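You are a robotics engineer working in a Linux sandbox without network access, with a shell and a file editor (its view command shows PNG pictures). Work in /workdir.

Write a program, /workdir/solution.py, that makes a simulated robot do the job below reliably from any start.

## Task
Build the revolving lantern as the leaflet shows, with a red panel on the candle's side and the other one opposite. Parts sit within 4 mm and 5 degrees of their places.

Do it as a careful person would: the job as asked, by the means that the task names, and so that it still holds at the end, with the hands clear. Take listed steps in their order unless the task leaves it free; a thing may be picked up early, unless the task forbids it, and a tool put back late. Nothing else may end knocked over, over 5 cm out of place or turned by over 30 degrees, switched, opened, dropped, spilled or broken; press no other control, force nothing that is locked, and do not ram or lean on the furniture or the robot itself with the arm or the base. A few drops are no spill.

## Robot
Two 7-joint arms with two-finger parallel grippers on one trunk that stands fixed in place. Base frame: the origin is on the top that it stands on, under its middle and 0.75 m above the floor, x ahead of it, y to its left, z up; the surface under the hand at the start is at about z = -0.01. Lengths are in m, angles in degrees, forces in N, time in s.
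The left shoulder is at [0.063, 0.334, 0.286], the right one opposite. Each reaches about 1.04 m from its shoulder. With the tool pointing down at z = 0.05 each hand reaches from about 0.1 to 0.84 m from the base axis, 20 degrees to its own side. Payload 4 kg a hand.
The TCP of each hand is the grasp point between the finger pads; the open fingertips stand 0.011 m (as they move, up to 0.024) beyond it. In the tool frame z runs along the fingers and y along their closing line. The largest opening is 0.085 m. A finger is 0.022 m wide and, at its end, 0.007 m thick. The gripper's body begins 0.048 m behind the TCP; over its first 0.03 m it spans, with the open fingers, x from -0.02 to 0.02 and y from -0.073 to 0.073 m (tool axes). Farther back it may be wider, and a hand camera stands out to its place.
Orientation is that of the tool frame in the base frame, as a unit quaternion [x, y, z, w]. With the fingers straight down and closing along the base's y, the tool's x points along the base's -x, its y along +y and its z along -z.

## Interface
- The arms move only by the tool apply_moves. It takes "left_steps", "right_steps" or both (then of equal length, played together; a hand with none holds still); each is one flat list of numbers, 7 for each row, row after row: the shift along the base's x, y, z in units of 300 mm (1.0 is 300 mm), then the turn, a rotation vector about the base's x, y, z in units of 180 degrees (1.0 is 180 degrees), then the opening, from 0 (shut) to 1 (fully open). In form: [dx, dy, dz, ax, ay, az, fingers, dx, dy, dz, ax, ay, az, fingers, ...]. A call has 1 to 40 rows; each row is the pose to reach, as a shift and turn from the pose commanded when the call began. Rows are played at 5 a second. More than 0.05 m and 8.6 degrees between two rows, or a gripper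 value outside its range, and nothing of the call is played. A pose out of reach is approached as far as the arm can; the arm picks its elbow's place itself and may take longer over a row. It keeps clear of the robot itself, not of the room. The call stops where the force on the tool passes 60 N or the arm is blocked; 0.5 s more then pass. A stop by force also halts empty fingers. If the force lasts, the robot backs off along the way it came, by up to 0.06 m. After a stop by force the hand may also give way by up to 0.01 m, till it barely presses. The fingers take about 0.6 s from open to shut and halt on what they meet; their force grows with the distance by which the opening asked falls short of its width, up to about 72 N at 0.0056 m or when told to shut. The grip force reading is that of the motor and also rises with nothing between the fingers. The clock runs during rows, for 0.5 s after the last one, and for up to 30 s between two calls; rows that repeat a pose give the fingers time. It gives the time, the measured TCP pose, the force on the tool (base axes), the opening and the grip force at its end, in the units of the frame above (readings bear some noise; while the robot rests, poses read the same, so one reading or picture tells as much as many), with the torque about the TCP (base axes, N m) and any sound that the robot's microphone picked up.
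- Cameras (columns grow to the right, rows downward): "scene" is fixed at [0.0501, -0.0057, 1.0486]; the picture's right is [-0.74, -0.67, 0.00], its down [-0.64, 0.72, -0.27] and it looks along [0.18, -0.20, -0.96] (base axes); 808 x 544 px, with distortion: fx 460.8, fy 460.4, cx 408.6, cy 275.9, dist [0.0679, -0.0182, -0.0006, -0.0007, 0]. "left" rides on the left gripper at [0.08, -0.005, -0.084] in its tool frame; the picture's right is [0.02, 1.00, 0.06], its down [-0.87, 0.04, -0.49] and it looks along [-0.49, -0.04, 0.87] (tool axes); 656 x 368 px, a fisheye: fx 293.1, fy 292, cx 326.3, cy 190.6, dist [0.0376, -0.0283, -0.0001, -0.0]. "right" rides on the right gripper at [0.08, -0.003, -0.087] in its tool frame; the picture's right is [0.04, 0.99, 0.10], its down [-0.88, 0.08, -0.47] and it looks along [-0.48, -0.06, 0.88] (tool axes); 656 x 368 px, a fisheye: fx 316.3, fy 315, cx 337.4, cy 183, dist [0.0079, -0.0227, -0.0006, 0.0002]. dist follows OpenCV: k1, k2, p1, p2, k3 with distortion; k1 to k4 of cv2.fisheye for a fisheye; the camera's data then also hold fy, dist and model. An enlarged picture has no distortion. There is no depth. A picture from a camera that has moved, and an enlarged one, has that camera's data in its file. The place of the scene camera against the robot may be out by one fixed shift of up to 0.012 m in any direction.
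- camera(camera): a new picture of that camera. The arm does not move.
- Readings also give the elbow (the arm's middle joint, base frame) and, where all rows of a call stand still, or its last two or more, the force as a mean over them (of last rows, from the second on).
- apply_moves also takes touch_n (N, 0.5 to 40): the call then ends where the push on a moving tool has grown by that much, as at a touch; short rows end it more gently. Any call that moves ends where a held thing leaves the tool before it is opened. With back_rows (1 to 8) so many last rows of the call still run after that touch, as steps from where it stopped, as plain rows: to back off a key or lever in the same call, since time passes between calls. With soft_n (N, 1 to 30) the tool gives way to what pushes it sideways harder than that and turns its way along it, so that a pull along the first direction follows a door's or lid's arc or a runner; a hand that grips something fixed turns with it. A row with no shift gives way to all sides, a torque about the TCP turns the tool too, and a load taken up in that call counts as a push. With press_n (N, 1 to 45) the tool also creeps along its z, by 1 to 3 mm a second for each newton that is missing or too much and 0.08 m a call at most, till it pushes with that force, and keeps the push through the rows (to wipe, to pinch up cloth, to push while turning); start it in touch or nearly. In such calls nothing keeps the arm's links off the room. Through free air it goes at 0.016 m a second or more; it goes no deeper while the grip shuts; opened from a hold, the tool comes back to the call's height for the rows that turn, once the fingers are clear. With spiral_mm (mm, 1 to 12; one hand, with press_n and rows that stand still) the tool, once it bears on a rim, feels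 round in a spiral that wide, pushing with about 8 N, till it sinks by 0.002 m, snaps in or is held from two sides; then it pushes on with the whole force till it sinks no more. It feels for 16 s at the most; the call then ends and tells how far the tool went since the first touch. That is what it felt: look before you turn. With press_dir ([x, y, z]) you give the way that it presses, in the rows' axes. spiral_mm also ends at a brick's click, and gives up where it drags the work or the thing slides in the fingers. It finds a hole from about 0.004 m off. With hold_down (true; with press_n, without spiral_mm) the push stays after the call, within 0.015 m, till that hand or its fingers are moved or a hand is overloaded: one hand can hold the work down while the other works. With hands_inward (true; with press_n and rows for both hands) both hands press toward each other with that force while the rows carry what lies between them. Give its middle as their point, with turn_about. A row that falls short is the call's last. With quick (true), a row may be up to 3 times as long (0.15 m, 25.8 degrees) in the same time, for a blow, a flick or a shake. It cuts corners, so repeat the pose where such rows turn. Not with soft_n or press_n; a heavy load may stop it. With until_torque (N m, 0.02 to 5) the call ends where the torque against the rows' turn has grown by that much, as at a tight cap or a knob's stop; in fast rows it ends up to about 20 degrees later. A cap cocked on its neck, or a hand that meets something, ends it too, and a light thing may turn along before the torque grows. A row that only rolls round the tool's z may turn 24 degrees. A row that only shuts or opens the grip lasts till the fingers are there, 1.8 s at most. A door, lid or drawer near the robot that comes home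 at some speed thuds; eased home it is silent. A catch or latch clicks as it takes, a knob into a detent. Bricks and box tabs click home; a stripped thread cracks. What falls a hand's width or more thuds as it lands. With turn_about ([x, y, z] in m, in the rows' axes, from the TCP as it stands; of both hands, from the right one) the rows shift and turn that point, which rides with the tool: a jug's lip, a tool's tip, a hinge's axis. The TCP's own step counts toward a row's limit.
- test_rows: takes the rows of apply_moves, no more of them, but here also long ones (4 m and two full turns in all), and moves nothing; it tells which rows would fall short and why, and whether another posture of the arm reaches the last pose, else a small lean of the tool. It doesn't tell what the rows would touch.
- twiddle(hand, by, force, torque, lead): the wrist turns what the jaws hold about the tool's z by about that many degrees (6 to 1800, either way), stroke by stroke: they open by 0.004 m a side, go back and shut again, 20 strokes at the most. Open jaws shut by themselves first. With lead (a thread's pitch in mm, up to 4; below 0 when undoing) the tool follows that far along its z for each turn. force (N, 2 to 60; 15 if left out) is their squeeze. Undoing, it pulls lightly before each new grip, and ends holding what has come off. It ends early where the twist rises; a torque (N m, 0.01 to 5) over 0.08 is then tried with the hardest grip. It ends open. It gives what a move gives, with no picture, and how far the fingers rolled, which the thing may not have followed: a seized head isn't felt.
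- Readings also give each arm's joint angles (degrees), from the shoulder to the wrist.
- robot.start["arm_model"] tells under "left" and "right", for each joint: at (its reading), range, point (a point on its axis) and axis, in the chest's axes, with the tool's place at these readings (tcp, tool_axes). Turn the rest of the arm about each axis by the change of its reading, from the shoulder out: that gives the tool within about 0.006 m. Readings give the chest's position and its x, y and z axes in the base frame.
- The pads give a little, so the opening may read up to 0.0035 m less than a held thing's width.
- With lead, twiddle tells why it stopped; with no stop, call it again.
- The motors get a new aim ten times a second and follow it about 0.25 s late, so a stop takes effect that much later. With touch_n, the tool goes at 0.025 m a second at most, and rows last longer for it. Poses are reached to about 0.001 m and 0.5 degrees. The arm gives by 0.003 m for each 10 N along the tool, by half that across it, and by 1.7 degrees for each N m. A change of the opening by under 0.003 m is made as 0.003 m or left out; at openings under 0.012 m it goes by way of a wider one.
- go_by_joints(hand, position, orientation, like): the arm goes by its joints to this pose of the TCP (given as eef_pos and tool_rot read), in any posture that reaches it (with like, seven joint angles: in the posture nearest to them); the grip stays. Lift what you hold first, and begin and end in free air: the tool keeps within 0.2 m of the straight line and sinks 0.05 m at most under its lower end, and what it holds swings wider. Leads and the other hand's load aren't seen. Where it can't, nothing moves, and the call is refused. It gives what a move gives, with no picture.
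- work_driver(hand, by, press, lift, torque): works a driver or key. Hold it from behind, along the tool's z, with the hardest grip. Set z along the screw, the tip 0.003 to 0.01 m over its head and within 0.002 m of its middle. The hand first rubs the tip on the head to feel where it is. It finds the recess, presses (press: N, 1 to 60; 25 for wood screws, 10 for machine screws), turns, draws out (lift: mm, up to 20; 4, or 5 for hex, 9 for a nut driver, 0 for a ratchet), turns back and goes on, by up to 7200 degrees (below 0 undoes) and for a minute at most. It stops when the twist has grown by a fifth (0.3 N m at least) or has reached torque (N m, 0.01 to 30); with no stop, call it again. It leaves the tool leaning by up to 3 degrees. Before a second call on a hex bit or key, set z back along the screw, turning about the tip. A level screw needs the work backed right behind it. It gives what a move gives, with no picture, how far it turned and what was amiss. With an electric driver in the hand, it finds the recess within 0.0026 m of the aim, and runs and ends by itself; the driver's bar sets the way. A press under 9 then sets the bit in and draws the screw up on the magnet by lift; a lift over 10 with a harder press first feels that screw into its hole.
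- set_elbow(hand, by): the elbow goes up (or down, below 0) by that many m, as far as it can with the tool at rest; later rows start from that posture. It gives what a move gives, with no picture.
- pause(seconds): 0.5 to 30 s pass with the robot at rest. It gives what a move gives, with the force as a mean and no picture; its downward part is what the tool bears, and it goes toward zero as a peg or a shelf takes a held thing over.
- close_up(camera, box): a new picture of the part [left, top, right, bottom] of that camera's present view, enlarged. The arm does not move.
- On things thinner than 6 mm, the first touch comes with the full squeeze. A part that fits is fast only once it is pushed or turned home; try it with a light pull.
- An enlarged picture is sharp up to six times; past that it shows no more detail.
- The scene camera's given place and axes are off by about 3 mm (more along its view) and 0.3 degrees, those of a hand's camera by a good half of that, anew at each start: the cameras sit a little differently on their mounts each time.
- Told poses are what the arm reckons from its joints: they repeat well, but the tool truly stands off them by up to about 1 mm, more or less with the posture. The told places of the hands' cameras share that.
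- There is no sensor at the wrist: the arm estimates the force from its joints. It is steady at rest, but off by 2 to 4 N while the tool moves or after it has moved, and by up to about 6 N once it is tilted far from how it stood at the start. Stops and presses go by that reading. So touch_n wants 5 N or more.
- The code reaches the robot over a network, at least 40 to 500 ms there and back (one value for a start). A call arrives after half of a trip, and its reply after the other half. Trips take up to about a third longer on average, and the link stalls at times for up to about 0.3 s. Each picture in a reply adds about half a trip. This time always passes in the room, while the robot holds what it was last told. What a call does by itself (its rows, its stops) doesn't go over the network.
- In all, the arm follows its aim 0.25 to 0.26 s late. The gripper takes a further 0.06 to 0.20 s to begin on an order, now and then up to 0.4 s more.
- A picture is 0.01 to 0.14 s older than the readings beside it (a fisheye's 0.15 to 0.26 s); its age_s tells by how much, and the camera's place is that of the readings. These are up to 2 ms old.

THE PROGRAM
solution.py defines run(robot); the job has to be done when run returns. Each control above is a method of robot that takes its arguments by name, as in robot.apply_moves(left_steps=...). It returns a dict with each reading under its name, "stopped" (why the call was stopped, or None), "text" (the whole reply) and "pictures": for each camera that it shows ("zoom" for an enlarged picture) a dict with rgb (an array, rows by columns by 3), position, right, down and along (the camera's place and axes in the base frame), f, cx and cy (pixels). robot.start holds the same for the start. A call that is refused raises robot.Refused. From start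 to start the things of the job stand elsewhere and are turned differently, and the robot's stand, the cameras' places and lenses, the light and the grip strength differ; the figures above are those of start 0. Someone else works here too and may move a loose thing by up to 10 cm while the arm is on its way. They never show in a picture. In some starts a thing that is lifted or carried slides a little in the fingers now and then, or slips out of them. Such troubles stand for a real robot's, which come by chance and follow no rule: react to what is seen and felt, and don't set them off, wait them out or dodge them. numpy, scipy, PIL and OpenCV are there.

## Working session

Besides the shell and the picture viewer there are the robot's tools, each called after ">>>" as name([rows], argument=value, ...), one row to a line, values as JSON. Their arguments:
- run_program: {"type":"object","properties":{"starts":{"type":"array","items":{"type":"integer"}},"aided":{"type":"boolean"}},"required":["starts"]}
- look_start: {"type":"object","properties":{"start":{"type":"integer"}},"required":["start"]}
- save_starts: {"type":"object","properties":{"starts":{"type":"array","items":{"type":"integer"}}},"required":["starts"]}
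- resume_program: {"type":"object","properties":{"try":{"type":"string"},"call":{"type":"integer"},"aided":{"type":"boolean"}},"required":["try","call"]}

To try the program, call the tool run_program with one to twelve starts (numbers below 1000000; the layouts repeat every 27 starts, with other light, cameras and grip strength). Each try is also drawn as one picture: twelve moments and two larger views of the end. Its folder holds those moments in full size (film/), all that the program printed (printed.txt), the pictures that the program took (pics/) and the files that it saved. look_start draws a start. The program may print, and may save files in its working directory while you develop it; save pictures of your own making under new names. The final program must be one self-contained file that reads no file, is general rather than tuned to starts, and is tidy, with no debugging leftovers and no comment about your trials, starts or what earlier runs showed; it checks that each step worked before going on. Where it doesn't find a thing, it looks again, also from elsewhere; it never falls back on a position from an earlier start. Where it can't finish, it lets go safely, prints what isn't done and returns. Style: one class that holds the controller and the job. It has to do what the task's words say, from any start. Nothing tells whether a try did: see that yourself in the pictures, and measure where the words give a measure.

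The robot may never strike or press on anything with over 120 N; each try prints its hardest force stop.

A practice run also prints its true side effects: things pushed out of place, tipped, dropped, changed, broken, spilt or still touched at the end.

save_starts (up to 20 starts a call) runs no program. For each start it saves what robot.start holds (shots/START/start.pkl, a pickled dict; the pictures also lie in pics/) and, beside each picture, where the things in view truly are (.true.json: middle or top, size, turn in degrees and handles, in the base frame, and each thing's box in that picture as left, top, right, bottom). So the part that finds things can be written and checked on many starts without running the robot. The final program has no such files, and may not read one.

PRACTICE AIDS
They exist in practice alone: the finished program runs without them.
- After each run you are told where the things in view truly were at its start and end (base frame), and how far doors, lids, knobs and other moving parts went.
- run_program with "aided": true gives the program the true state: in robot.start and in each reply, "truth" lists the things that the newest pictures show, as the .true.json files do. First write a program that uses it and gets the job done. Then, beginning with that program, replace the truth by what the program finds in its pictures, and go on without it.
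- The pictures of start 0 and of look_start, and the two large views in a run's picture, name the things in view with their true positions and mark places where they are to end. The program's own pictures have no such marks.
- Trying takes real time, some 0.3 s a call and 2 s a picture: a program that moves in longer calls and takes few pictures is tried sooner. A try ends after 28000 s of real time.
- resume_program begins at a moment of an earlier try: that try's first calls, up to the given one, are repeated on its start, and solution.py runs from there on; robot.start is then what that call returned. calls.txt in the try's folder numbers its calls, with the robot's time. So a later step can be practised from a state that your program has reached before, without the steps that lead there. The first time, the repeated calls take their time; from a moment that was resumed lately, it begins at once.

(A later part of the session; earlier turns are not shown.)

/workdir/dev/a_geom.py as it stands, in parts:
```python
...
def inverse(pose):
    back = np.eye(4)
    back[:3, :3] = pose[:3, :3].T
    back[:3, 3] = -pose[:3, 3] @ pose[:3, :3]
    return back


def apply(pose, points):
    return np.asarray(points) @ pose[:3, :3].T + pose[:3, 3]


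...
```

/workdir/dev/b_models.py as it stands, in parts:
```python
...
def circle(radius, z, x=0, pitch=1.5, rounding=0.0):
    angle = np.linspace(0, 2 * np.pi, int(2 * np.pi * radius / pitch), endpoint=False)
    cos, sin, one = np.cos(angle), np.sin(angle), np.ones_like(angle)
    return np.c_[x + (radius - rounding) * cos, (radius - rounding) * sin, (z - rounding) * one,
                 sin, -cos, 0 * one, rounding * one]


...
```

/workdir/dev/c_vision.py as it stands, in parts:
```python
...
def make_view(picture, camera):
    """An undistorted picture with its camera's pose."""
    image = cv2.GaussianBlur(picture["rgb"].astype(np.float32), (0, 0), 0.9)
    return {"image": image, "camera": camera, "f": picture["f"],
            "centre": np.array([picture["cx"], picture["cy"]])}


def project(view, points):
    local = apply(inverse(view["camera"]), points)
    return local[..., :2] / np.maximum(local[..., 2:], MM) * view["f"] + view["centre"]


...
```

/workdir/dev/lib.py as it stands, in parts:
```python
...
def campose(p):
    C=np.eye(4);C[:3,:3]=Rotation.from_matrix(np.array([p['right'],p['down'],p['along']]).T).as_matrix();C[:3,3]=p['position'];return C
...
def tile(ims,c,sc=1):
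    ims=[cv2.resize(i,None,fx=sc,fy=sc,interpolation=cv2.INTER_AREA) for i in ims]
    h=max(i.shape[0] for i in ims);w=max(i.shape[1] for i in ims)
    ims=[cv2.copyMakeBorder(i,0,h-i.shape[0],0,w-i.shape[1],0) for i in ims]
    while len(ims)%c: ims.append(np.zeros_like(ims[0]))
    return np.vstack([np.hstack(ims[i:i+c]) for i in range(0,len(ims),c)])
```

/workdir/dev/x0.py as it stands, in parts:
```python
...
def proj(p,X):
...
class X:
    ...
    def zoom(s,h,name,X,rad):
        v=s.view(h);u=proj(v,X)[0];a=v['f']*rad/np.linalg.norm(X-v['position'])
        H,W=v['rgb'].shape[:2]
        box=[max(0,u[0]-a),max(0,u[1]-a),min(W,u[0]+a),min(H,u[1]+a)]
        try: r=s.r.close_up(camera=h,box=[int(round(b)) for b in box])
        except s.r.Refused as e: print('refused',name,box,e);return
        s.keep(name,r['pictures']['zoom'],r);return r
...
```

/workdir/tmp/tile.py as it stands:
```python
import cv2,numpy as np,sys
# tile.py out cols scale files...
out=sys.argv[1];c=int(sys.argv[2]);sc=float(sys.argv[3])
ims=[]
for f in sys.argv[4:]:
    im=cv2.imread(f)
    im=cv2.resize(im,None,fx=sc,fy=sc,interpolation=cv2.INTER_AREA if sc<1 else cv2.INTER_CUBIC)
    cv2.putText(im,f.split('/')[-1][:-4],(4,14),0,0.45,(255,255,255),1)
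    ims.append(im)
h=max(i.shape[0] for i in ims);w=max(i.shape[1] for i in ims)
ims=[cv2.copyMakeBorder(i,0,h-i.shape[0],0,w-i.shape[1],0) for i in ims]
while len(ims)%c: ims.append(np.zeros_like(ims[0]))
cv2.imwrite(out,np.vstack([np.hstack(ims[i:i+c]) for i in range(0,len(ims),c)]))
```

```bash
cd /workdir && sed -n '/^def run/,$p' solution.py; cat runs/010_start4/calls.txt | cut -c1-220 | head -40; ls runs/010_start4; cat shots/4/pics/*scene*.true.json | head -c 3000
```

```text
def run(robot):
    x=X(robot);h='right';x.op[h]=0;x.op['left']=0
    c=np.array([0.197,-0.025,0.02]);u=np.array([np.cos(np.radians(82)),np.sin(np.radians(82)),0]);n=np.array([u[1],-u[0],0])
    k=[0]
    def rep(tag):
        r=x.zoom('left',f'g{k[0]:02d}',c,0.02);k[0]+=1
        print(tag,x.st['time_s'],x.st[h+'_eef_pos'],x.st[h+'_force'],x.st[h+'_wrist_torque'],x.st[h+'_gripper_width'],x.st['left_force'],[(u['centre'][2],u['yaw'],u['tilt']) for u in r['truth'] if 'post rack' in u['name'] or np.linalg.norm((u['centre']-c)[:2])<0.02])
    def rows(L,**kw):
        r=robot.apply_moves(right_steps=[float(v) for d,a in L for v in (*(np.array(d)/300),*(np.array(a)/180),0)],**kw);x.st.update(r)
        if r['stopped']: print(r['stopped'])
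    rep('start')
    rows([((0,0,1.5),(0,0,0)),((0,0,3),(0,0,0))]);rep('pull')
    x.st.update(robot.pause(seconds=15));rep('wait')
    for a in (3,3,4,-10,-5,-5,10):
        rows([((0,0,0),(0,0,a*i/3)) for i in (1,2,3)]);rep(f'twist{a}')
    piv=[0,0,-0.13]
    for a in (1,1,-2,-1,-1,2):
        rows([((0,0,0),n*a*i/3) for i in (1,2,3)],turn_about=piv);rep(f'rock{a}')
    for j in range(3):
        rows([((0,0,i/40),n*2*np.sin(i*np.pi/4)) for i in range(1,41)],turn_about=piv);rep('rocking')
    for j in range(3):
        rows([((0,0,i/40),(0,0,8*np.sin(i*np.pi/4))) for i in range(1,41)]);rep('twisting')
1 6.5 s go_by_joints
2 8.0 s apply_moves
3 9.8 s apply_moves
4 13.4 s go_by_joints
5 17.1 s go_by_joints
6 18.4 s apply_moves
7 19.4 s apply_moves
8 21.2 s apply_moves
9 23.2 s apply_moves
10 24.9 s apply_moves
11 26.7 s apply_moves
12 27.5 s apply_moves
13 27.6 s close_up
14 28.6 s apply_moves
15 28.7 s close_up
16 29.7 s apply_moves
17 29.8 s close_up
18 30.8 s apply_moves
19 30.9 s close_up
20 32.1 s apply_moves
21 32.2 s close_up
22 33.3 s apply_moves
23 33.4 s close_up
24 34.6 s apply_moves
25 34.7 s close_up
26 35.9 s apply_moves
27 36.0 s close_up
28 37.2 s apply_moves
29 37.3 s close_up
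30 38.5 s apply_moves
31 38.6 s close_up
32 39.8 s apply_moves
33 39.9 s close_up
34 40.0 s camera
calls.txt
film
film.png
log.pkl
p1.png
p12.png
p16.png
p2.png
p20.png
p24.png
p28.png
p3.png
p4.png
p6.png
p8.png
pics
printed.txt
sc.png
solution.py
{"time_s": 0.0, "things": [{"name": "lantern base", "centre": [0.319, -0.163, 0.011], "size": [0.158, 0.158, 0.04], "yaw": -105.0, "tilt": 0, "foot_top_z": [-0.009, 0.031], "box": [329, 177, 444, 290]}, {"name": "lantern post", "centre": [0.226, 0.184, 0.074], "size": [0.019, 0.019, 0.155], "yaw": -6.0, "tilt": 0, "foot_top_z": [-0.003, 0.152], "box": [177, 352, 213, 384]}, {"name": "lantern post", "centre": [0.219, 0.132, 0.074], "size": [0.019, 0.019, 0.155], "yaw": 82.0, "tilt": 0, "foot_top_z": [-0.003, 0.152], "box": [216, 340, 247, 373]}, {"name": "lantern post", "centre": [0.197, -0.025, 0.074], "size": [0.019, 0.019, 0.155], "yaw": 82.0, "tilt": 0, "foot_top_z": [-0.003, 0.152], "box": [327, 307, 347, 341]}, {"name": "lantern post", "centre": [0.211, 0.079, 0.074], "size": [0.019, 0.019, 0.155], "yaw": 85.0, "tilt": 0, "foot_top_z": [-0.003, 0.152], "box": [253, 329, 281, 362]}, {"name": "spindle", "centre": [0.204, 0.027, 0.045], "size": [0.017, 0.017, 0.097], "yaw": 96.0, "tilt": 0, "foot_top_z": [-0.003, 0.094], "box": [300, 332, 312, 350]}, {"name": "short candle", "centre": [0.275, 0.339, 0.007], "size": [0.015, 0.015, 0.034], "yaw": 38.0, "tilt": 0, "foot_top_z": [-0.009, 0.024], "box": [91, 385, 108, 398]}, {"name": "fish drum", "centre": [0.345, 0.255, 0.019], "size": [0.076, 0.076, 0.057], "yaw": 35.0, "tilt": 0, "foot_top_z": [-0.009, 0.047], "box": [109, 301, 165, 354]}, {"name": "red panel", "centre": [0.284, -0.351, 0.052], "size": [0.108, 0.004, 0.114], "yaw": 69.0, "tilt": 0, "foot_top_z": [-0.005, 0.109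], "box": [466, 175, 543, 206]}, {"name": "yellow panel", "centre": [0.322, -0.366, 0.052], "size": [0.108, 0.004, 0.114], "yaw": 69.0, "tilt": 1, "foot_top_z": [-0.005, 0.109], "box": [463, 151, 539, 182]}, {"name": "yellow panel", "centre": [0.363, -0.382, 0.052], "size": [0.108, 0.004, 0.114], "yaw": 69.0, "tilt": 0, "foot_top_z": [-0.005, 0.109], "box": [460, 125, 535, 159]}, {"name": "red panel", "centre": [0.402, -0.397, 0.052], "size": [0.108, 0.004, 0.114], "yaw": 69.0, "tilt": 0, "foot_top_z": [-0.005, 0.109], "box": [457, 101, 532, 136]}, {"name": "lantern crown", "centre": [0.372, -0.619, 0.012], "size": [0.152, 0.152, 0.042], "yaw": -81.0, "tilt": 0, "foot_top_z": [-0.009, 0.033], "box": [548, 56, 673, 128]}, {"name": "panel rack", "centre": [0.343, -0.374, 0.003], "size": [0.137, 0.169, 0.025], "yaw": -111.0, "tilt": 0, "foot_top_z": [-0.009, 0.016], "box": [447, 119, 543, 223]}, {"name": "leaflet", "centre": [0.601, -0.178, 0.122], "size": [0.417, 0.191, 0.263], "yaw": -100.0, "tilt": 0, "foot_top_z": [-0.009, 0.254], "box": [160, -17, 453, 171]}, {"name": "post rack", "centre": [0.211, 0.079, 0.005], "size": [0.264, 0.063, 0.03], "yaw": -98.0, "tilt": 0, "foot_top_z": [-0.009, 0.02], "box": [187, 310, 362, 403]}]}
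```

```bash
cd /workdir && sed -n '/^def run/,$p' runs/010_start4/solution.py; cat dev/x0.py dev/ik0.py > solution.py; cat >> solution.py <<'E'
def run(robot):
    x=X(robot);h='right';x.op[h]=0;x.op['left']=0
    c=np.array([0.197,-0.025,0.03])
    k=[0]
    def rep(tag,pic=True):
        T=[]
        if pic:
            r=x.zoom('left',f'g{k[0]:02d}',c,0.03);k[0]+=1;T=r['truth']
        print(tag,x.st['time_s'],x.st[h+'_eef_pos'],x.st[h+'_force'],x.st[h+'_gripper_width'],x.st['left_eef_pos'],x.st['left_force'],[(u['centre'][2],u['yaw'],u['tilt']) for u in T if 'post rack' in u['name'] or np.linalg.norm((u['centre']-c)[:2])<0.02])
    rep('start')
    z0=x.st[h+'_eef_pos'][2]
    for j in range(40):
        r=robot.apply_moves(right_steps=[0.]*7*40,press_n=14,press_dir=[0,0,1]);x.st.update(r)
        if j<1: print(r['text'])
        rep(str(r['stopped']),j%3==0)
        if x.st[h+'_eef_pos'][2]>z0+0.035: print(r['text']);break
    rep('end')
E
```

```text
def run(robot):
    x=X(robot)
    goj(x,'left',[0.35,0.45,0.35],down(180))
    P=sorted(x.truth('lantern post'),key=lambda t:t['centre'][1]);t=P[0]
    c=np.array(t['centre']);top=t['foot_top_z'][1];R=down((t['yaw']+45)%90-45+90)
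    u=np.array(P[-1]['centre'])-c;u[2]=0;u/=np.linalg.norm(u);n=np.array([u[1],-u[0],0])
    h='right'
    x.move(h,op=0.035,hold=2,quiet=True);x.move('left',op=0,hold=2,quiet=True)
    goj(x,h,[c[0],c[1],0.26],R)
    Rl=down(np.degrees(np.arctan2(n[1],n[0]))+180+25,-35)
    tip=c+u*0.075+n*0.018;tip[2]=t['foot_top_z'][0]+0.022
    goj(x,'left',tip-Rl[:,2]*0.024+[0.05,0.03,0.2],Rl)
    x.move('left',tip-Rl[:,2]*0.024+[0.03,0.0,0.05],Rl)
    x.move('left',tip-Rl[:,2]*0.024+[0,0,0.015],Rl)
    x.move('left',tip-Rl[:,2]*0.024+[0,0,-0.005],Rl,step=0.003,touch_n=8)
    r=x.move('left',hold=6,press_n=25,press_dir=[0,0,-1],hold_down=True)
    x.move(h,[c[0],c[1],top-0.012],R,step=0.02,quiet=True)
    x.move(h,op=0.0,hold=3,quiet=True);f0=np.array(x.st[h+'_force'])
    for dz in (1,2,3,4,6,8,12,16,20,24,28):
        x.move(h,[c[0],c[1],top-0.012+dz/1000],R,step=0.002,quiet=True)
        r=x.zoom(h,f'p{dz}',np.array([c[0],c[1],0.03]),0.15)
        print(dz,np.round(x.st[h+'_force']-f0,1),x.st['left_force'],[(u['centre'][2],u['tilt']) for u in r['truth'] if 'post rack' in u['name'] or np.linalg.norm((u['centre']-c)[:2])<0.02])
    x.pic('scene','sc')
```

>>> resume_program(try="010_start4", call=12, aided=true)

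```text
start 4: the program ran to its end; ended at 287 s after 45 calls; force stops 0; side effects: feast post rack is still touched; feast post is still touched; picture: runs/013_start4/film.png
truly, at the start (base frame, m): lantern base middle [0.319, -0.163, 0.011], turned -105.0 degrees; lantern post middle [0.226, 0.184, 0.074], turned -6.0 degrees; lantern post middle [0.219, 0.132, 0.074], turned 82.0 degrees; lantern post middle [0.197, -0.025, 0.074], turned 82.0 degrees; lantern post middle [0.211, 0.079, 0.074], turned 85.0 degrees; spindle middle [0.204, 0.027, 0.045], turned 96.0 degrees; short candle middle [0.275, 0.339, 0.007], turned 38.0 degrees; fish drum middle [0.345, 0.255, 0.019], turned 35.0 degrees; red panel middle [0.284, -0.351, 0.052], turned 69.0 degrees; yellow panel middle [0.322, -0.366, 0.052], turned 69.0 degrees; yellow panel middle [0.363, -0.382, 0.052], turned 69.0 degrees; red panel middle [0.402, -0.397, 0.052], turned 69.0 degrees; lantern crown middle [0.372, -0.619, 0.012], turned -81.0 degrees; panel rack middle [0.343, -0.374, 0.003], turned -111.0 degrees; leaflet middle [0.601, -0.178, 0.122], turned -100.0 degrees; post rack middle [0.211, 0.079, 0.005], turned -98.0 degrees
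truly, at the end (base frame, m): lantern base middle [0.319, -0.163, 0.011], turned -105.0 degrees; lantern post middle [0.225, 0.183, 0.074], turned -8.0 degrees; lantern post middle [0.218, 0.131, 0.074], turned 82.0 degrees; lantern post middle [0.197, -0.025, 0.18], turned 82.0 degrees; lantern post middle [0.21, 0.079, 0.074], turned 82.0 degrees; spindle middle [0.203, 0.027, 0.045], turned 96.0 degrees; short candle middle [0.275, 0.339, 0.007], turned 38.0 degrees; fish drum middle [0.345, 0.255, 0.019], turned 35.0 degrees; red panel middle [0.284, -0.351, 0.052], turned 69.0 degrees; yellow panel middle [0.322, -0.366, 0.052], turned 69.0 degrees; yellow panel middle [0.363, -0.382, 0.052], turned 69.0 degrees; red panel middle [0.402, -0.397, 0.052], turned 69.0 degrees; lantern crown middle [0.372, -0.619, 0.012], turned -81.0 degrees; post rack middle [0.21, 0.079, 0.005], turned -98.0 degrees; stack of craft paper middle [0.531, 0.31, -0.003], turned -128.0 degrees; leaflet middle [0.601, -0.178, 0.122], turned -100.0 degrees
 1.8, 25.5] []
None 191.6 [0.1974, -0.0254, 0.1536] [-1.2, -1.4, -13.5] 0.0188 [0.2385, 0.05, 0.0457] [-4.4, 1.8, 25.6] [(0.088, 82.0, 1), (0.006, -98.0, 1)]
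None 200.3 [0.1974, -0.0253, 0.1542] [-1.2, -1.3, -13.7] 0.0188 [0.2385, 0.05, 0.0458] [-4.4, 1.9, 25.5] []
None 208.9 [0.1975, -0.0253, 0.155] [-1.2, -1.4, -13.7] 0.0188 [0.2385, 0.05, 0.0458] [-4.3, 1.8, 25.6] []
None 217.5 [0.1976, -0.0255, 0.1557] [-1.2, -1.4, -13.8] 0.0188 [0.2385, 0.05, 0.0458] [-4.4, 1.7, 25.6] [(0.09, 82.0, 1), (0.006, -98.0, 1)]
None 226.2 [0.1978, -0.0254, 0.1564] [-1.6, -1.3, -13.6] 0.0188 [0.2385, 0.05, 0.0458] [-4.5, 1.8, 25.6] []
None 234.8 [0.1974, -0.0256, 0.1568] [-1.0, 0.8, -13.9] 0.0188 [0.2385, 0.05, 0.0458] [-4.5, 1.9, 25.5] []
None 243.3 [0.1977, -0.025, 0.1573] [-1.8, 0.0, -13.3] 0.0188 [0.2386, 0.0499, 0.0458] [-4.3, 2.0, 25.3] [(0.092, 82.0, 1), (0.006, -98.0, 1)]
None 252.0 [0.1974, -0.0254, 0.1582] [-0.7, 0.9, -15.4] 0.0188 [0.2387, 0.0499, 0.0458] [-4.2, 2.0, 25.5] []
None 260.6 [0.1973, -0.0251, 0.1591] [-0.4, 1.8, -13.1] 0.0188 [0.2388, 0.0499, 0.0458] [-4.0, 2.0, 25.6] []
None 269.2 [0.1978, -0.0246, 0.1601] [-0.4, 0.3, -13.5] 0.0188 [0.2394, 0.0499, 0.0458] [-3.6, 2.0, 25.6] [(0.094, 82.0, 1), (0.006, -98.0, 2)]
None 277.9 [0.1972, -0.025, 0.1617] [0.5, 1.6, -12.6] 0.0188 [0.2398, 0.0498, 0.0459] [-2.9, 1.7, 25.9] []
None 286.4 [0.1972, -0.0247, 0.2459] [-0.1, 1.2, 2.0] 0.0188 [0.2373, 0.0498, 0.0457] [-5.3, 2.0, 25.1] []
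time_s: 286.4
left_eef_pos: [0.2373, 0.0498, 0.0457]
left_tool_rot: [0.942, 0.141, -0.301, 0.048]
left_force: [-5.3, 2.0, 25.1]
left_mean force: [-4.94, 1.95, 25.12]
left_still pressing with: 25
left_wrist_torque: [-0.15, -0.28, 0.06]
left_gripper_width: 0.0
left_gripper_force: 42.0
left_joint angles: [29.3, 44.5, -5.0, 112.8, -30.7, 50.9, -25.0]
left_elbow: [0.3191, 0.191, 0.586]
right_eef_pos: [0.1972, -0.0247, 0.2459]
right_tool_rot: [-0.656, 0.755, 0.002, 0.002]
right_force: [-0.1, 1.2, 2.0]
right_mean force: [-0.45, 0.87, -0.71]
right_wrist_torque: [-0.2, -0.14, -0.03]
right_gripper_width: 0.0188
right_gripper_force: 51.8
right_joint angles: [67.5, 7.5, 2.3, 110.5, -0.4, 61.7, -163.1]
right_elbow: [0.086, -0.2811, 0.7029]
right joints allow a turn about the tool's z of: [10.0, -360.0]
chest position: [-0.0001, 0.0, 0.2858]
chest axes: [[1.0, 0.0, 0.0002], [0.0, 1.0, 0.0], [-0.0002, 0.0, 1.0]]
end 286.4 [0.1972, -0.0247, 0.2459] [-0.1, 1.2, 2.0] 0.0188 [0.2373, 0.0498, 0.0457] [-5.3, 2.0, 25.1] [(0.18, 82.0, 0), (0.005, -98.0, 0)]
```

```bash
cd /workdir && grep -E '^(None|start)' runs/013_start4/printed.txt | cut -c1-200
```

```text
start 27.5 [0.1965, -0.0251, 0.1401] [-2.8, -1.0, 1.5] 0.0188 [0.2389, 0.0505, 0.0456] [-3.7, 3.3, 24.7] [(0.074, 82.0, 0), (0.005, -98.0, 0)]
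None 36.5 [0.1974, -0.0263, 0.1412] [-1.0, -1.7, -14.2] 0.0188 [0.2389, 0.0494, 0.0456] [-3.7, 2.3, 25.1] [(0.075, 82.0, 1), (0.006, -98.0, 1)]
None 45.2 [0.1971, -0.0261, 0.1419] [-0.8, -3.0, -14.0] 0.0188 [0.2388, 0.0495, 0.0456] [-4.0, 2.4, 25.1] []
None 53.8 [0.1975, -0.0262, 0.1428] [-0.9, -2.0, -14.3] 0.0188 [0.2388, 0.0495, 0.0456] [-3.9, 2.4, 25.1] []
None 62.4 [0.1972, -0.0262, 0.1436] [-0.5, -1.5, -14.0] 0.0188 [0.2388, 0.0496, 0.0456] [-3.9, 2.5, 25.2] [(0.078, 82.0, 1), (0.006, -98.0, 1)]
None 71.1 [0.1971, -0.0262, 0.1444] [-0.4, -1.5, -14.4] 0.0188 [0.2388, 0.0496, 0.0456] [-4.0, 2.4, 25.1] []
None 79.7 [0.1973, -0.0259, 0.145] [-0.4, -2.0, -15.0] 0.0188 [0.2388, 0.0496, 0.0456] [-4.0, 2.4, 25.2] []
None 88.2 [0.1969, -0.0259, 0.1456] [-1.2, -2.2, -13.7] 0.0188 [0.2387, 0.0496, 0.0456] [-4.1, 2.5, 25.2] [(0.08, 82.0, 1), (0.006, -98.0, 1)]
None 97.0 [0.1973, -0.026, 0.1464] [-1.3, -2.4, -13.2] 0.0188 [0.2387, 0.0497, 0.0456] [-4.0, 2.5, 25.2] []
None 105.5 [0.1972, -0.026, 0.1468] [-1.9, -1.6, -13.4] 0.0188 [0.2387, 0.0497, 0.0456] [-3.9, 2.5, 25.2] []
None 114.1 [0.1976, -0.026, 0.1476] [-2.2, -1.9, -13.4] 0.0188 [0.2386, 0.0498, 0.0456] [-4.4, 1.7, 25.0] [(0.082, 82.0, 1), (0.006, -98.0, 1)]
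None 122.8 [0.1974, -0.0259, 0.1482] [-2.2, -1.9, -13.5] 0.0188 [0.2387, 0.0498, 0.0456] [-4.4, 1.7, 25.1] []
None 131.4 [0.1975, -0.0258, 0.1489] [-1.9, -1.3, -13.1] 0.0188 [0.2386, 0.0499, 0.0456] [-4.4, 2.0, 25.1] []
None 139.9 [0.1977, -0.0259, 0.1495] [-1.9, -1.1, -13.2] 0.0188 [0.2386, 0.0499, 0.0456] [-4.5, 2.2, 25.2] [(0.084, 82.0, 1), (0.006, -98.0, 1)]
None 148.7 [0.1968, -0.0254, 0.1503] [-1.2, -1.4, -13.6] 0.0188 [0.2385, 0.0499, 0.0456] [-4.4, 1.9, 25.3] []
None 157.2 [0.1973, -0.0256, 0.1512] [-1.2, -1.8, -13.3] 0.0188 [0.2386, 0.0499, 0.0456] [-4.5, 2.0, 25.2] []
None 165.8 [0.1975, -0.0256, 0.1517] [-1.4, -1.6, -13.5] 0.0188 [0.2387, 0.0499, 0.0456] [-4.3, 2.1, 25.2] [(0.086, 82.0, 1), (0.006, -98.0, 1)]
None 174.5 [0.1974, -0.0255, 0.1523] [-1.4, -1.5, -13.5] 0.0188 [0.2385, 0.05, 0.0457] [-4.3, 1.9, 25.3] []
None 183.1 [0.1975, -0.0254, 0.153] [-1.3, -1.4, -13.4] 0.0188 [0.2385, 0.05, 0.0457] [-4.3, 1.8, 25.5] []
None 191.6 [0.1974, -0.0254, 0.1536] [-1.2, -1.4, -13.5] 0.0188 [0.2385, 0.05, 0.0457] [-4.4, 1.8, 25.6] [(0.088, 82.0, 1), (0.006, -98.0, 1)]
None 200.3 [0.1974, -0.0253, 0.1542] [-1.2, -1.3, -13.7] 0.0188 [0.2385, 0.05, 0.0458] [-4.4, 1.9, 25.5] []
None 208.9 [0.1975, -0.0253, 0.155] [-1.2, -1.4, -13.7] 0.0188 [0.2385, 0.05, 0.0458] [-4.3, 1.8, 25.6] []
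None 217.5 [0.1976, -0.0255, 0.1557] [-1.2, -1.4, -13.8] 0.0188 [0.2385, 0.05, 0.0458] [-4.4, 1.7, 25.6] [(0.09, 82.0, 1), (0.006, -98.0, 1)]
None 226.2 [0.1978, -0.0254, 0.1564] [-1.6, -1.3, -13.6] 0.0188 [0.2385, 0.05, 0.0458] [-4.5, 1.8, 25.6] []
None 234.8 [0.1974, -0.0256, 0.1568] [-1.0, 0.8, -13.9] 0.0188 [0.2385, 0.05, 0.0458] [-4.5, 1.9, 25.5] []
None 243.3 [0.1977, -0.025, 0.1573] [-1.8, 0.0, -13.3] 0.0188 [0.2386, 0.0499, 0.0458] [-4.3, 2.0, 25.3] [(0.092, 82.0, 1), (0.006, -98.0, 1)]
None 252.0 [0.1974, -0.0254, 0.1582] [-0.7, 0.9, -15.4] 0.0188 [0.2387, 0.0499, 0.0458] [-4.2, 2.0, 25.5] []
None 260.6 [0.1973, -0.0251, 0.1591] [-0.4, 1.8, -13.1] 0.0188 [0.2388, 0.0499, 0.0458] [-4.0, 2.0, 25.6] []
None 269.2 [0.1978, -0.0246, 0.1601] [-0.4, 0.3, -13.5] 0.0188 [0.2394, 0.0499, 0.0458] [-3.6, 2.0, 25.6] [(0.094, 82.0, 1), (0.006, -98.0, 2)]
None 277.9 [0.1972, -0.025, 0.1617] [0.5, 1.6, -12.6] 0.0188 [0.2398, 0.0498, 0.0459] [-2.9, 1.7, 25.9] []
None 286.4 [0.1972, -0.0247, 0.2459] [-0.1, 1.2, 2.0] 0.0188 [0.2373, 0.0498, 0.0457] [-5.3, 2.0, 25.1] []
```

```bash
cd /workdir && python3 tmp/tile.py tmp/a.png 2 1 shots/2/pics/*scene.png shots/5/pics/*scene.png shots/10/pics/*scene.png shots/12/pics/*scene.png; ls runs/003_start7 runs/004_start1 runs/005_start1 | head -120 | tr '\n' ' '
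```

```text
runs/003_start7: calls.txt film film.png pics printed.txt solution.py z_base.png z_drum.png z_leaf.png z_leaf1.png z_leaf2.png z_leaf3.png z_leaf4.png z_panels.png z_post1.png z_posts.png  runs/004_start1: base0.png base1.png base2.png base3.png calls.txt crown0.png crown1.png crown2.png crown3.png crown_full.png cup0.png cup1.png cup2.png cup3.png film film.png knob0.png knob1.png knob2.png knob3.png log.pkl pics printed.txt scene1.png solution.py  runs/005_start1: calls.txt drum_above.png drum_inhand.png drum_own0.png drum_side0.png film film.png log.pkl pics post_above.png post_inhand.png post_own0.png post_own1.png post_own2.png post_side0.png post_side1.png post_side2.png printed.txt solution.py spindle_above.png spindle_inhand.png spindle_own0.png spindle_own1.png spindle_side0.png spindle_side1.png 
```

View /workdir/tmp/a.png

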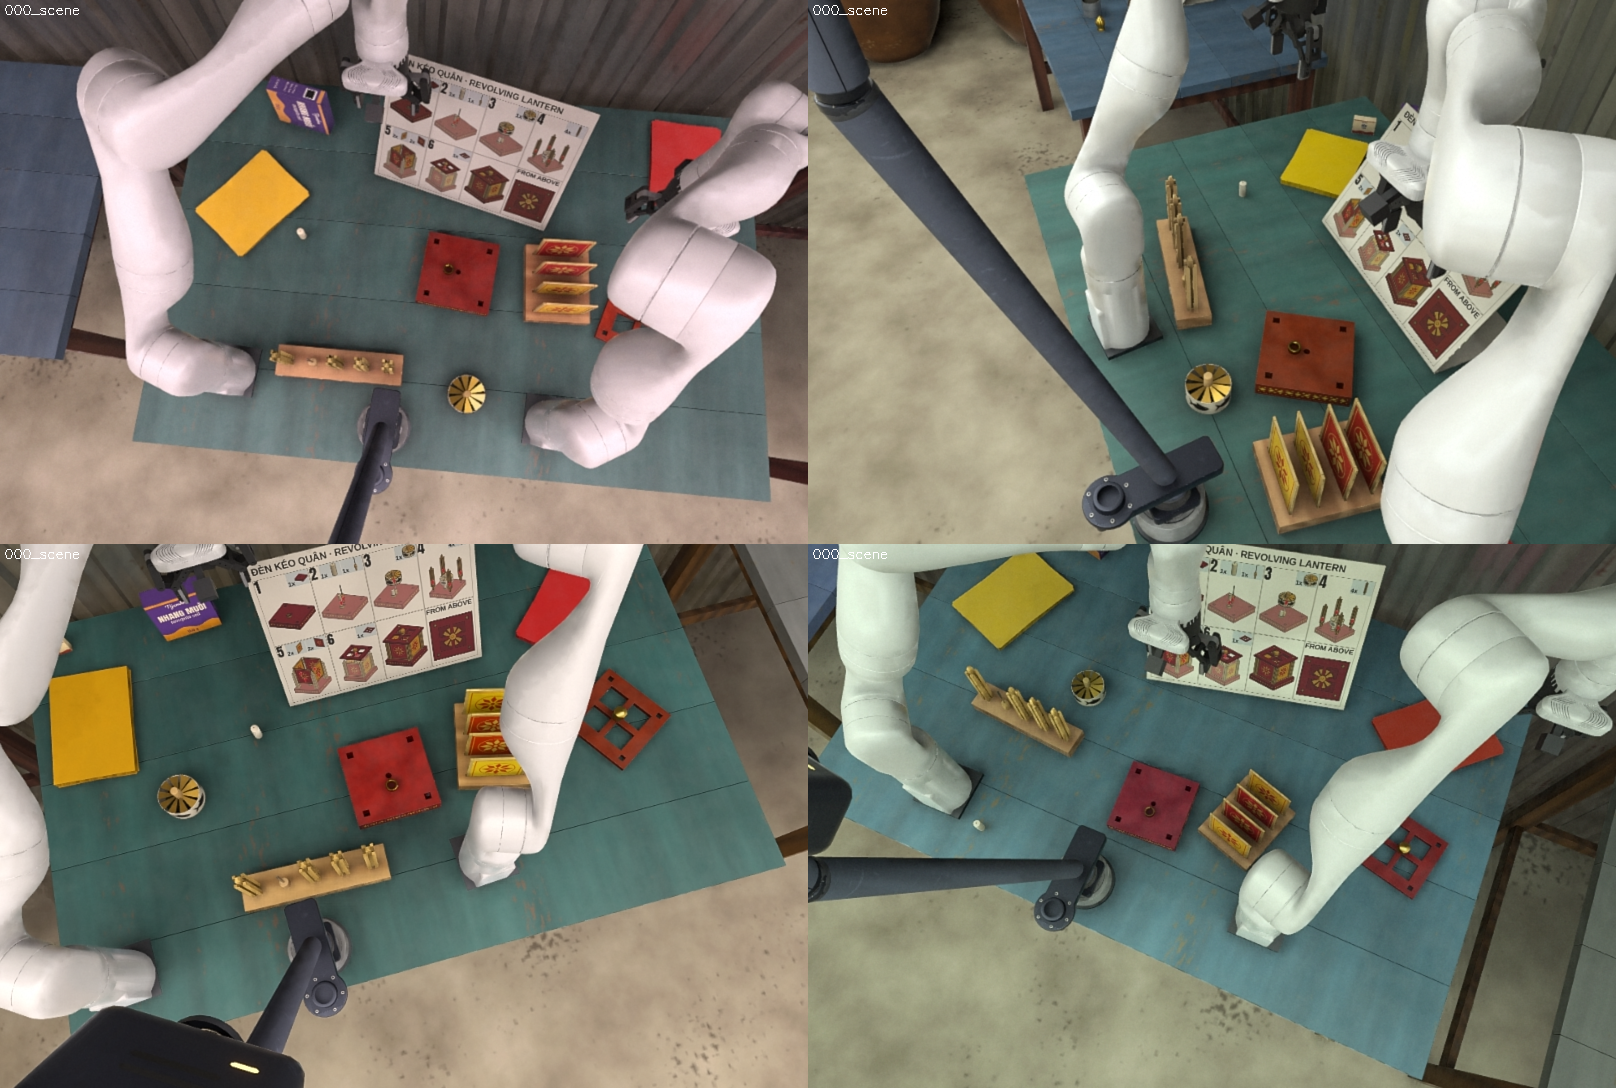

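```bash
cd /workdir && ls runs/006_start4 runs/007_start4 runs/008_start1 runs/011_start8| tr '\n' ' '; d=runs/005_start1; python3 tmp/tile.py tmp/a.png 4 0.62 $d/post_above.png $d/post_inhand.png $d/spindle_above.png $d/spindle_inhand.png $d/drum_above.png $d/drum_inhand.png runs/004_start1/knob1.png runs/004_start1/cup1.png
```

```text
runs/006_start4: calls.txt film film.png grip180_0.png grip180_30.png grip180_85.png grip90_0.png grip90_30.png grip90_85.png log.pkl pics post_above.png post_own0.png post_own1.png post_own2.png post_pulled.png post_side00.png post_side01.png post_side02.png post_side10.png post_side11.png post_side12.png printed.txt solution.py  runs/007_start4: calls.txt drum_above.png drum_abovefull.png drum_own0.png drum_side00.png drum_side10.png drum_side20.png film film.png log.pkl panel_above.png panel_abovefull.png panel_own0.png panel_own1.png panel_side00.png panel_side01.png panel_side10.png panel_side11.png panel_side20.png panel_side21.png pics printed.txt solution.py spindle_above.png spindle_abovefull.png spindle_own0.png spindle_own1.png spindle_side00.png spindle_side01.png spindle_side10.png spindle_side11.png  runs/008_start1: calls.txt film film.png log.pkl p.png pics printed.txt solution.py  runs/011_start8: calls.txt film film.png hole0.png hole1.png log.pkl p.png pics printed.txt solution.py 
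```

View /workdir/tmp/a.png

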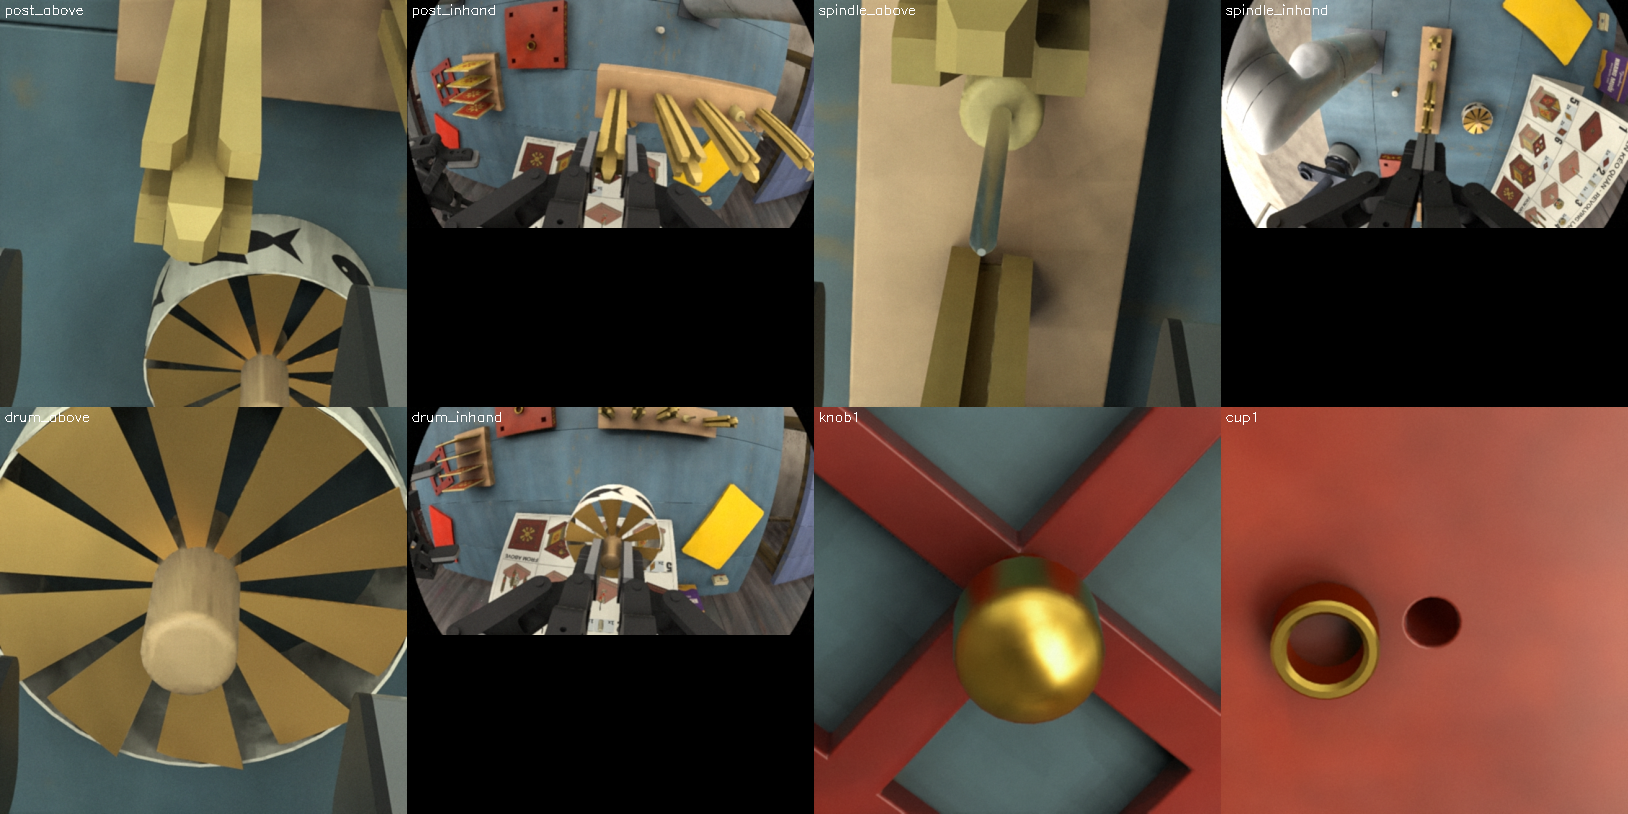

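```bash
cd /workdir && cat > tmp/pads.py <<'E'
exec(open('/workdir/dev/lib.py').read())
exec(open('/workdir/dev/x0.py').read())
def padview(k,h):
    st=pickle.load(open(f'/workdir/shots/{k}/start.pkl','rb'));p=st['pictures'][h]
    T=np.eye(4);T[:3,:3]=Rotation.from_quat(st[h+'_tool_rot']).as_matrix();T[:3,3]=st[h+'_eef_pos']
    C=campose(p);f=750;W,H=800,400;cx,cy=400,60
    u,v=np.meshgrid(np.arange(W),np.arange(H));P=apply(C,np.dstack([(u-cx)/f,(v-cy)/f,0*u+1]).reshape(-1,3))
    px=proj(p,P).reshape(H,W,2).astype(np.float32)
    rgb=cv2.remap(p['rgb'],px,None,cv2.INTER_CUBIC)
    v=make_view(dict(rgb=rgb,f=f,cx=cx,cy=cy),inverse(T)@C);v['rgb']=rgb;v['w']=st[h+'_gripper_width'];return v
if __name__=='__main__':
    ims=[]
    for k,h in((0,'left'),(1,'right'),(2,'left'),(5,'right')):
        v=padview(k,h);im=np.ascontiguousarray((255*(v['rgb'][:,:,::-1]/255)**0.6).astype(np.uint8))
        for s in(1,-1):
            for P in [(11,42.6*s,11),(-11,42.6*s,11),(11,42.6*s,-26.5),(11,49.6*s,11)]:
                cv2.circle(im,tuple(np.rint(project(v,np.array(P)*MM)).astype(int)),2,(0,0,255),-1)
        ims.append(im)
    a=tile(ims,2);b=tile([cv2.imread(f'/workdir/runs/004_start1/knob{i}.png') for i in range(4)],4,400/656)
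    cv2.imwrite('/workdir/tmp/a.png',np.vstack([a,b]))
E
python3 tmp/pads.py
```

```text
(no output)
```

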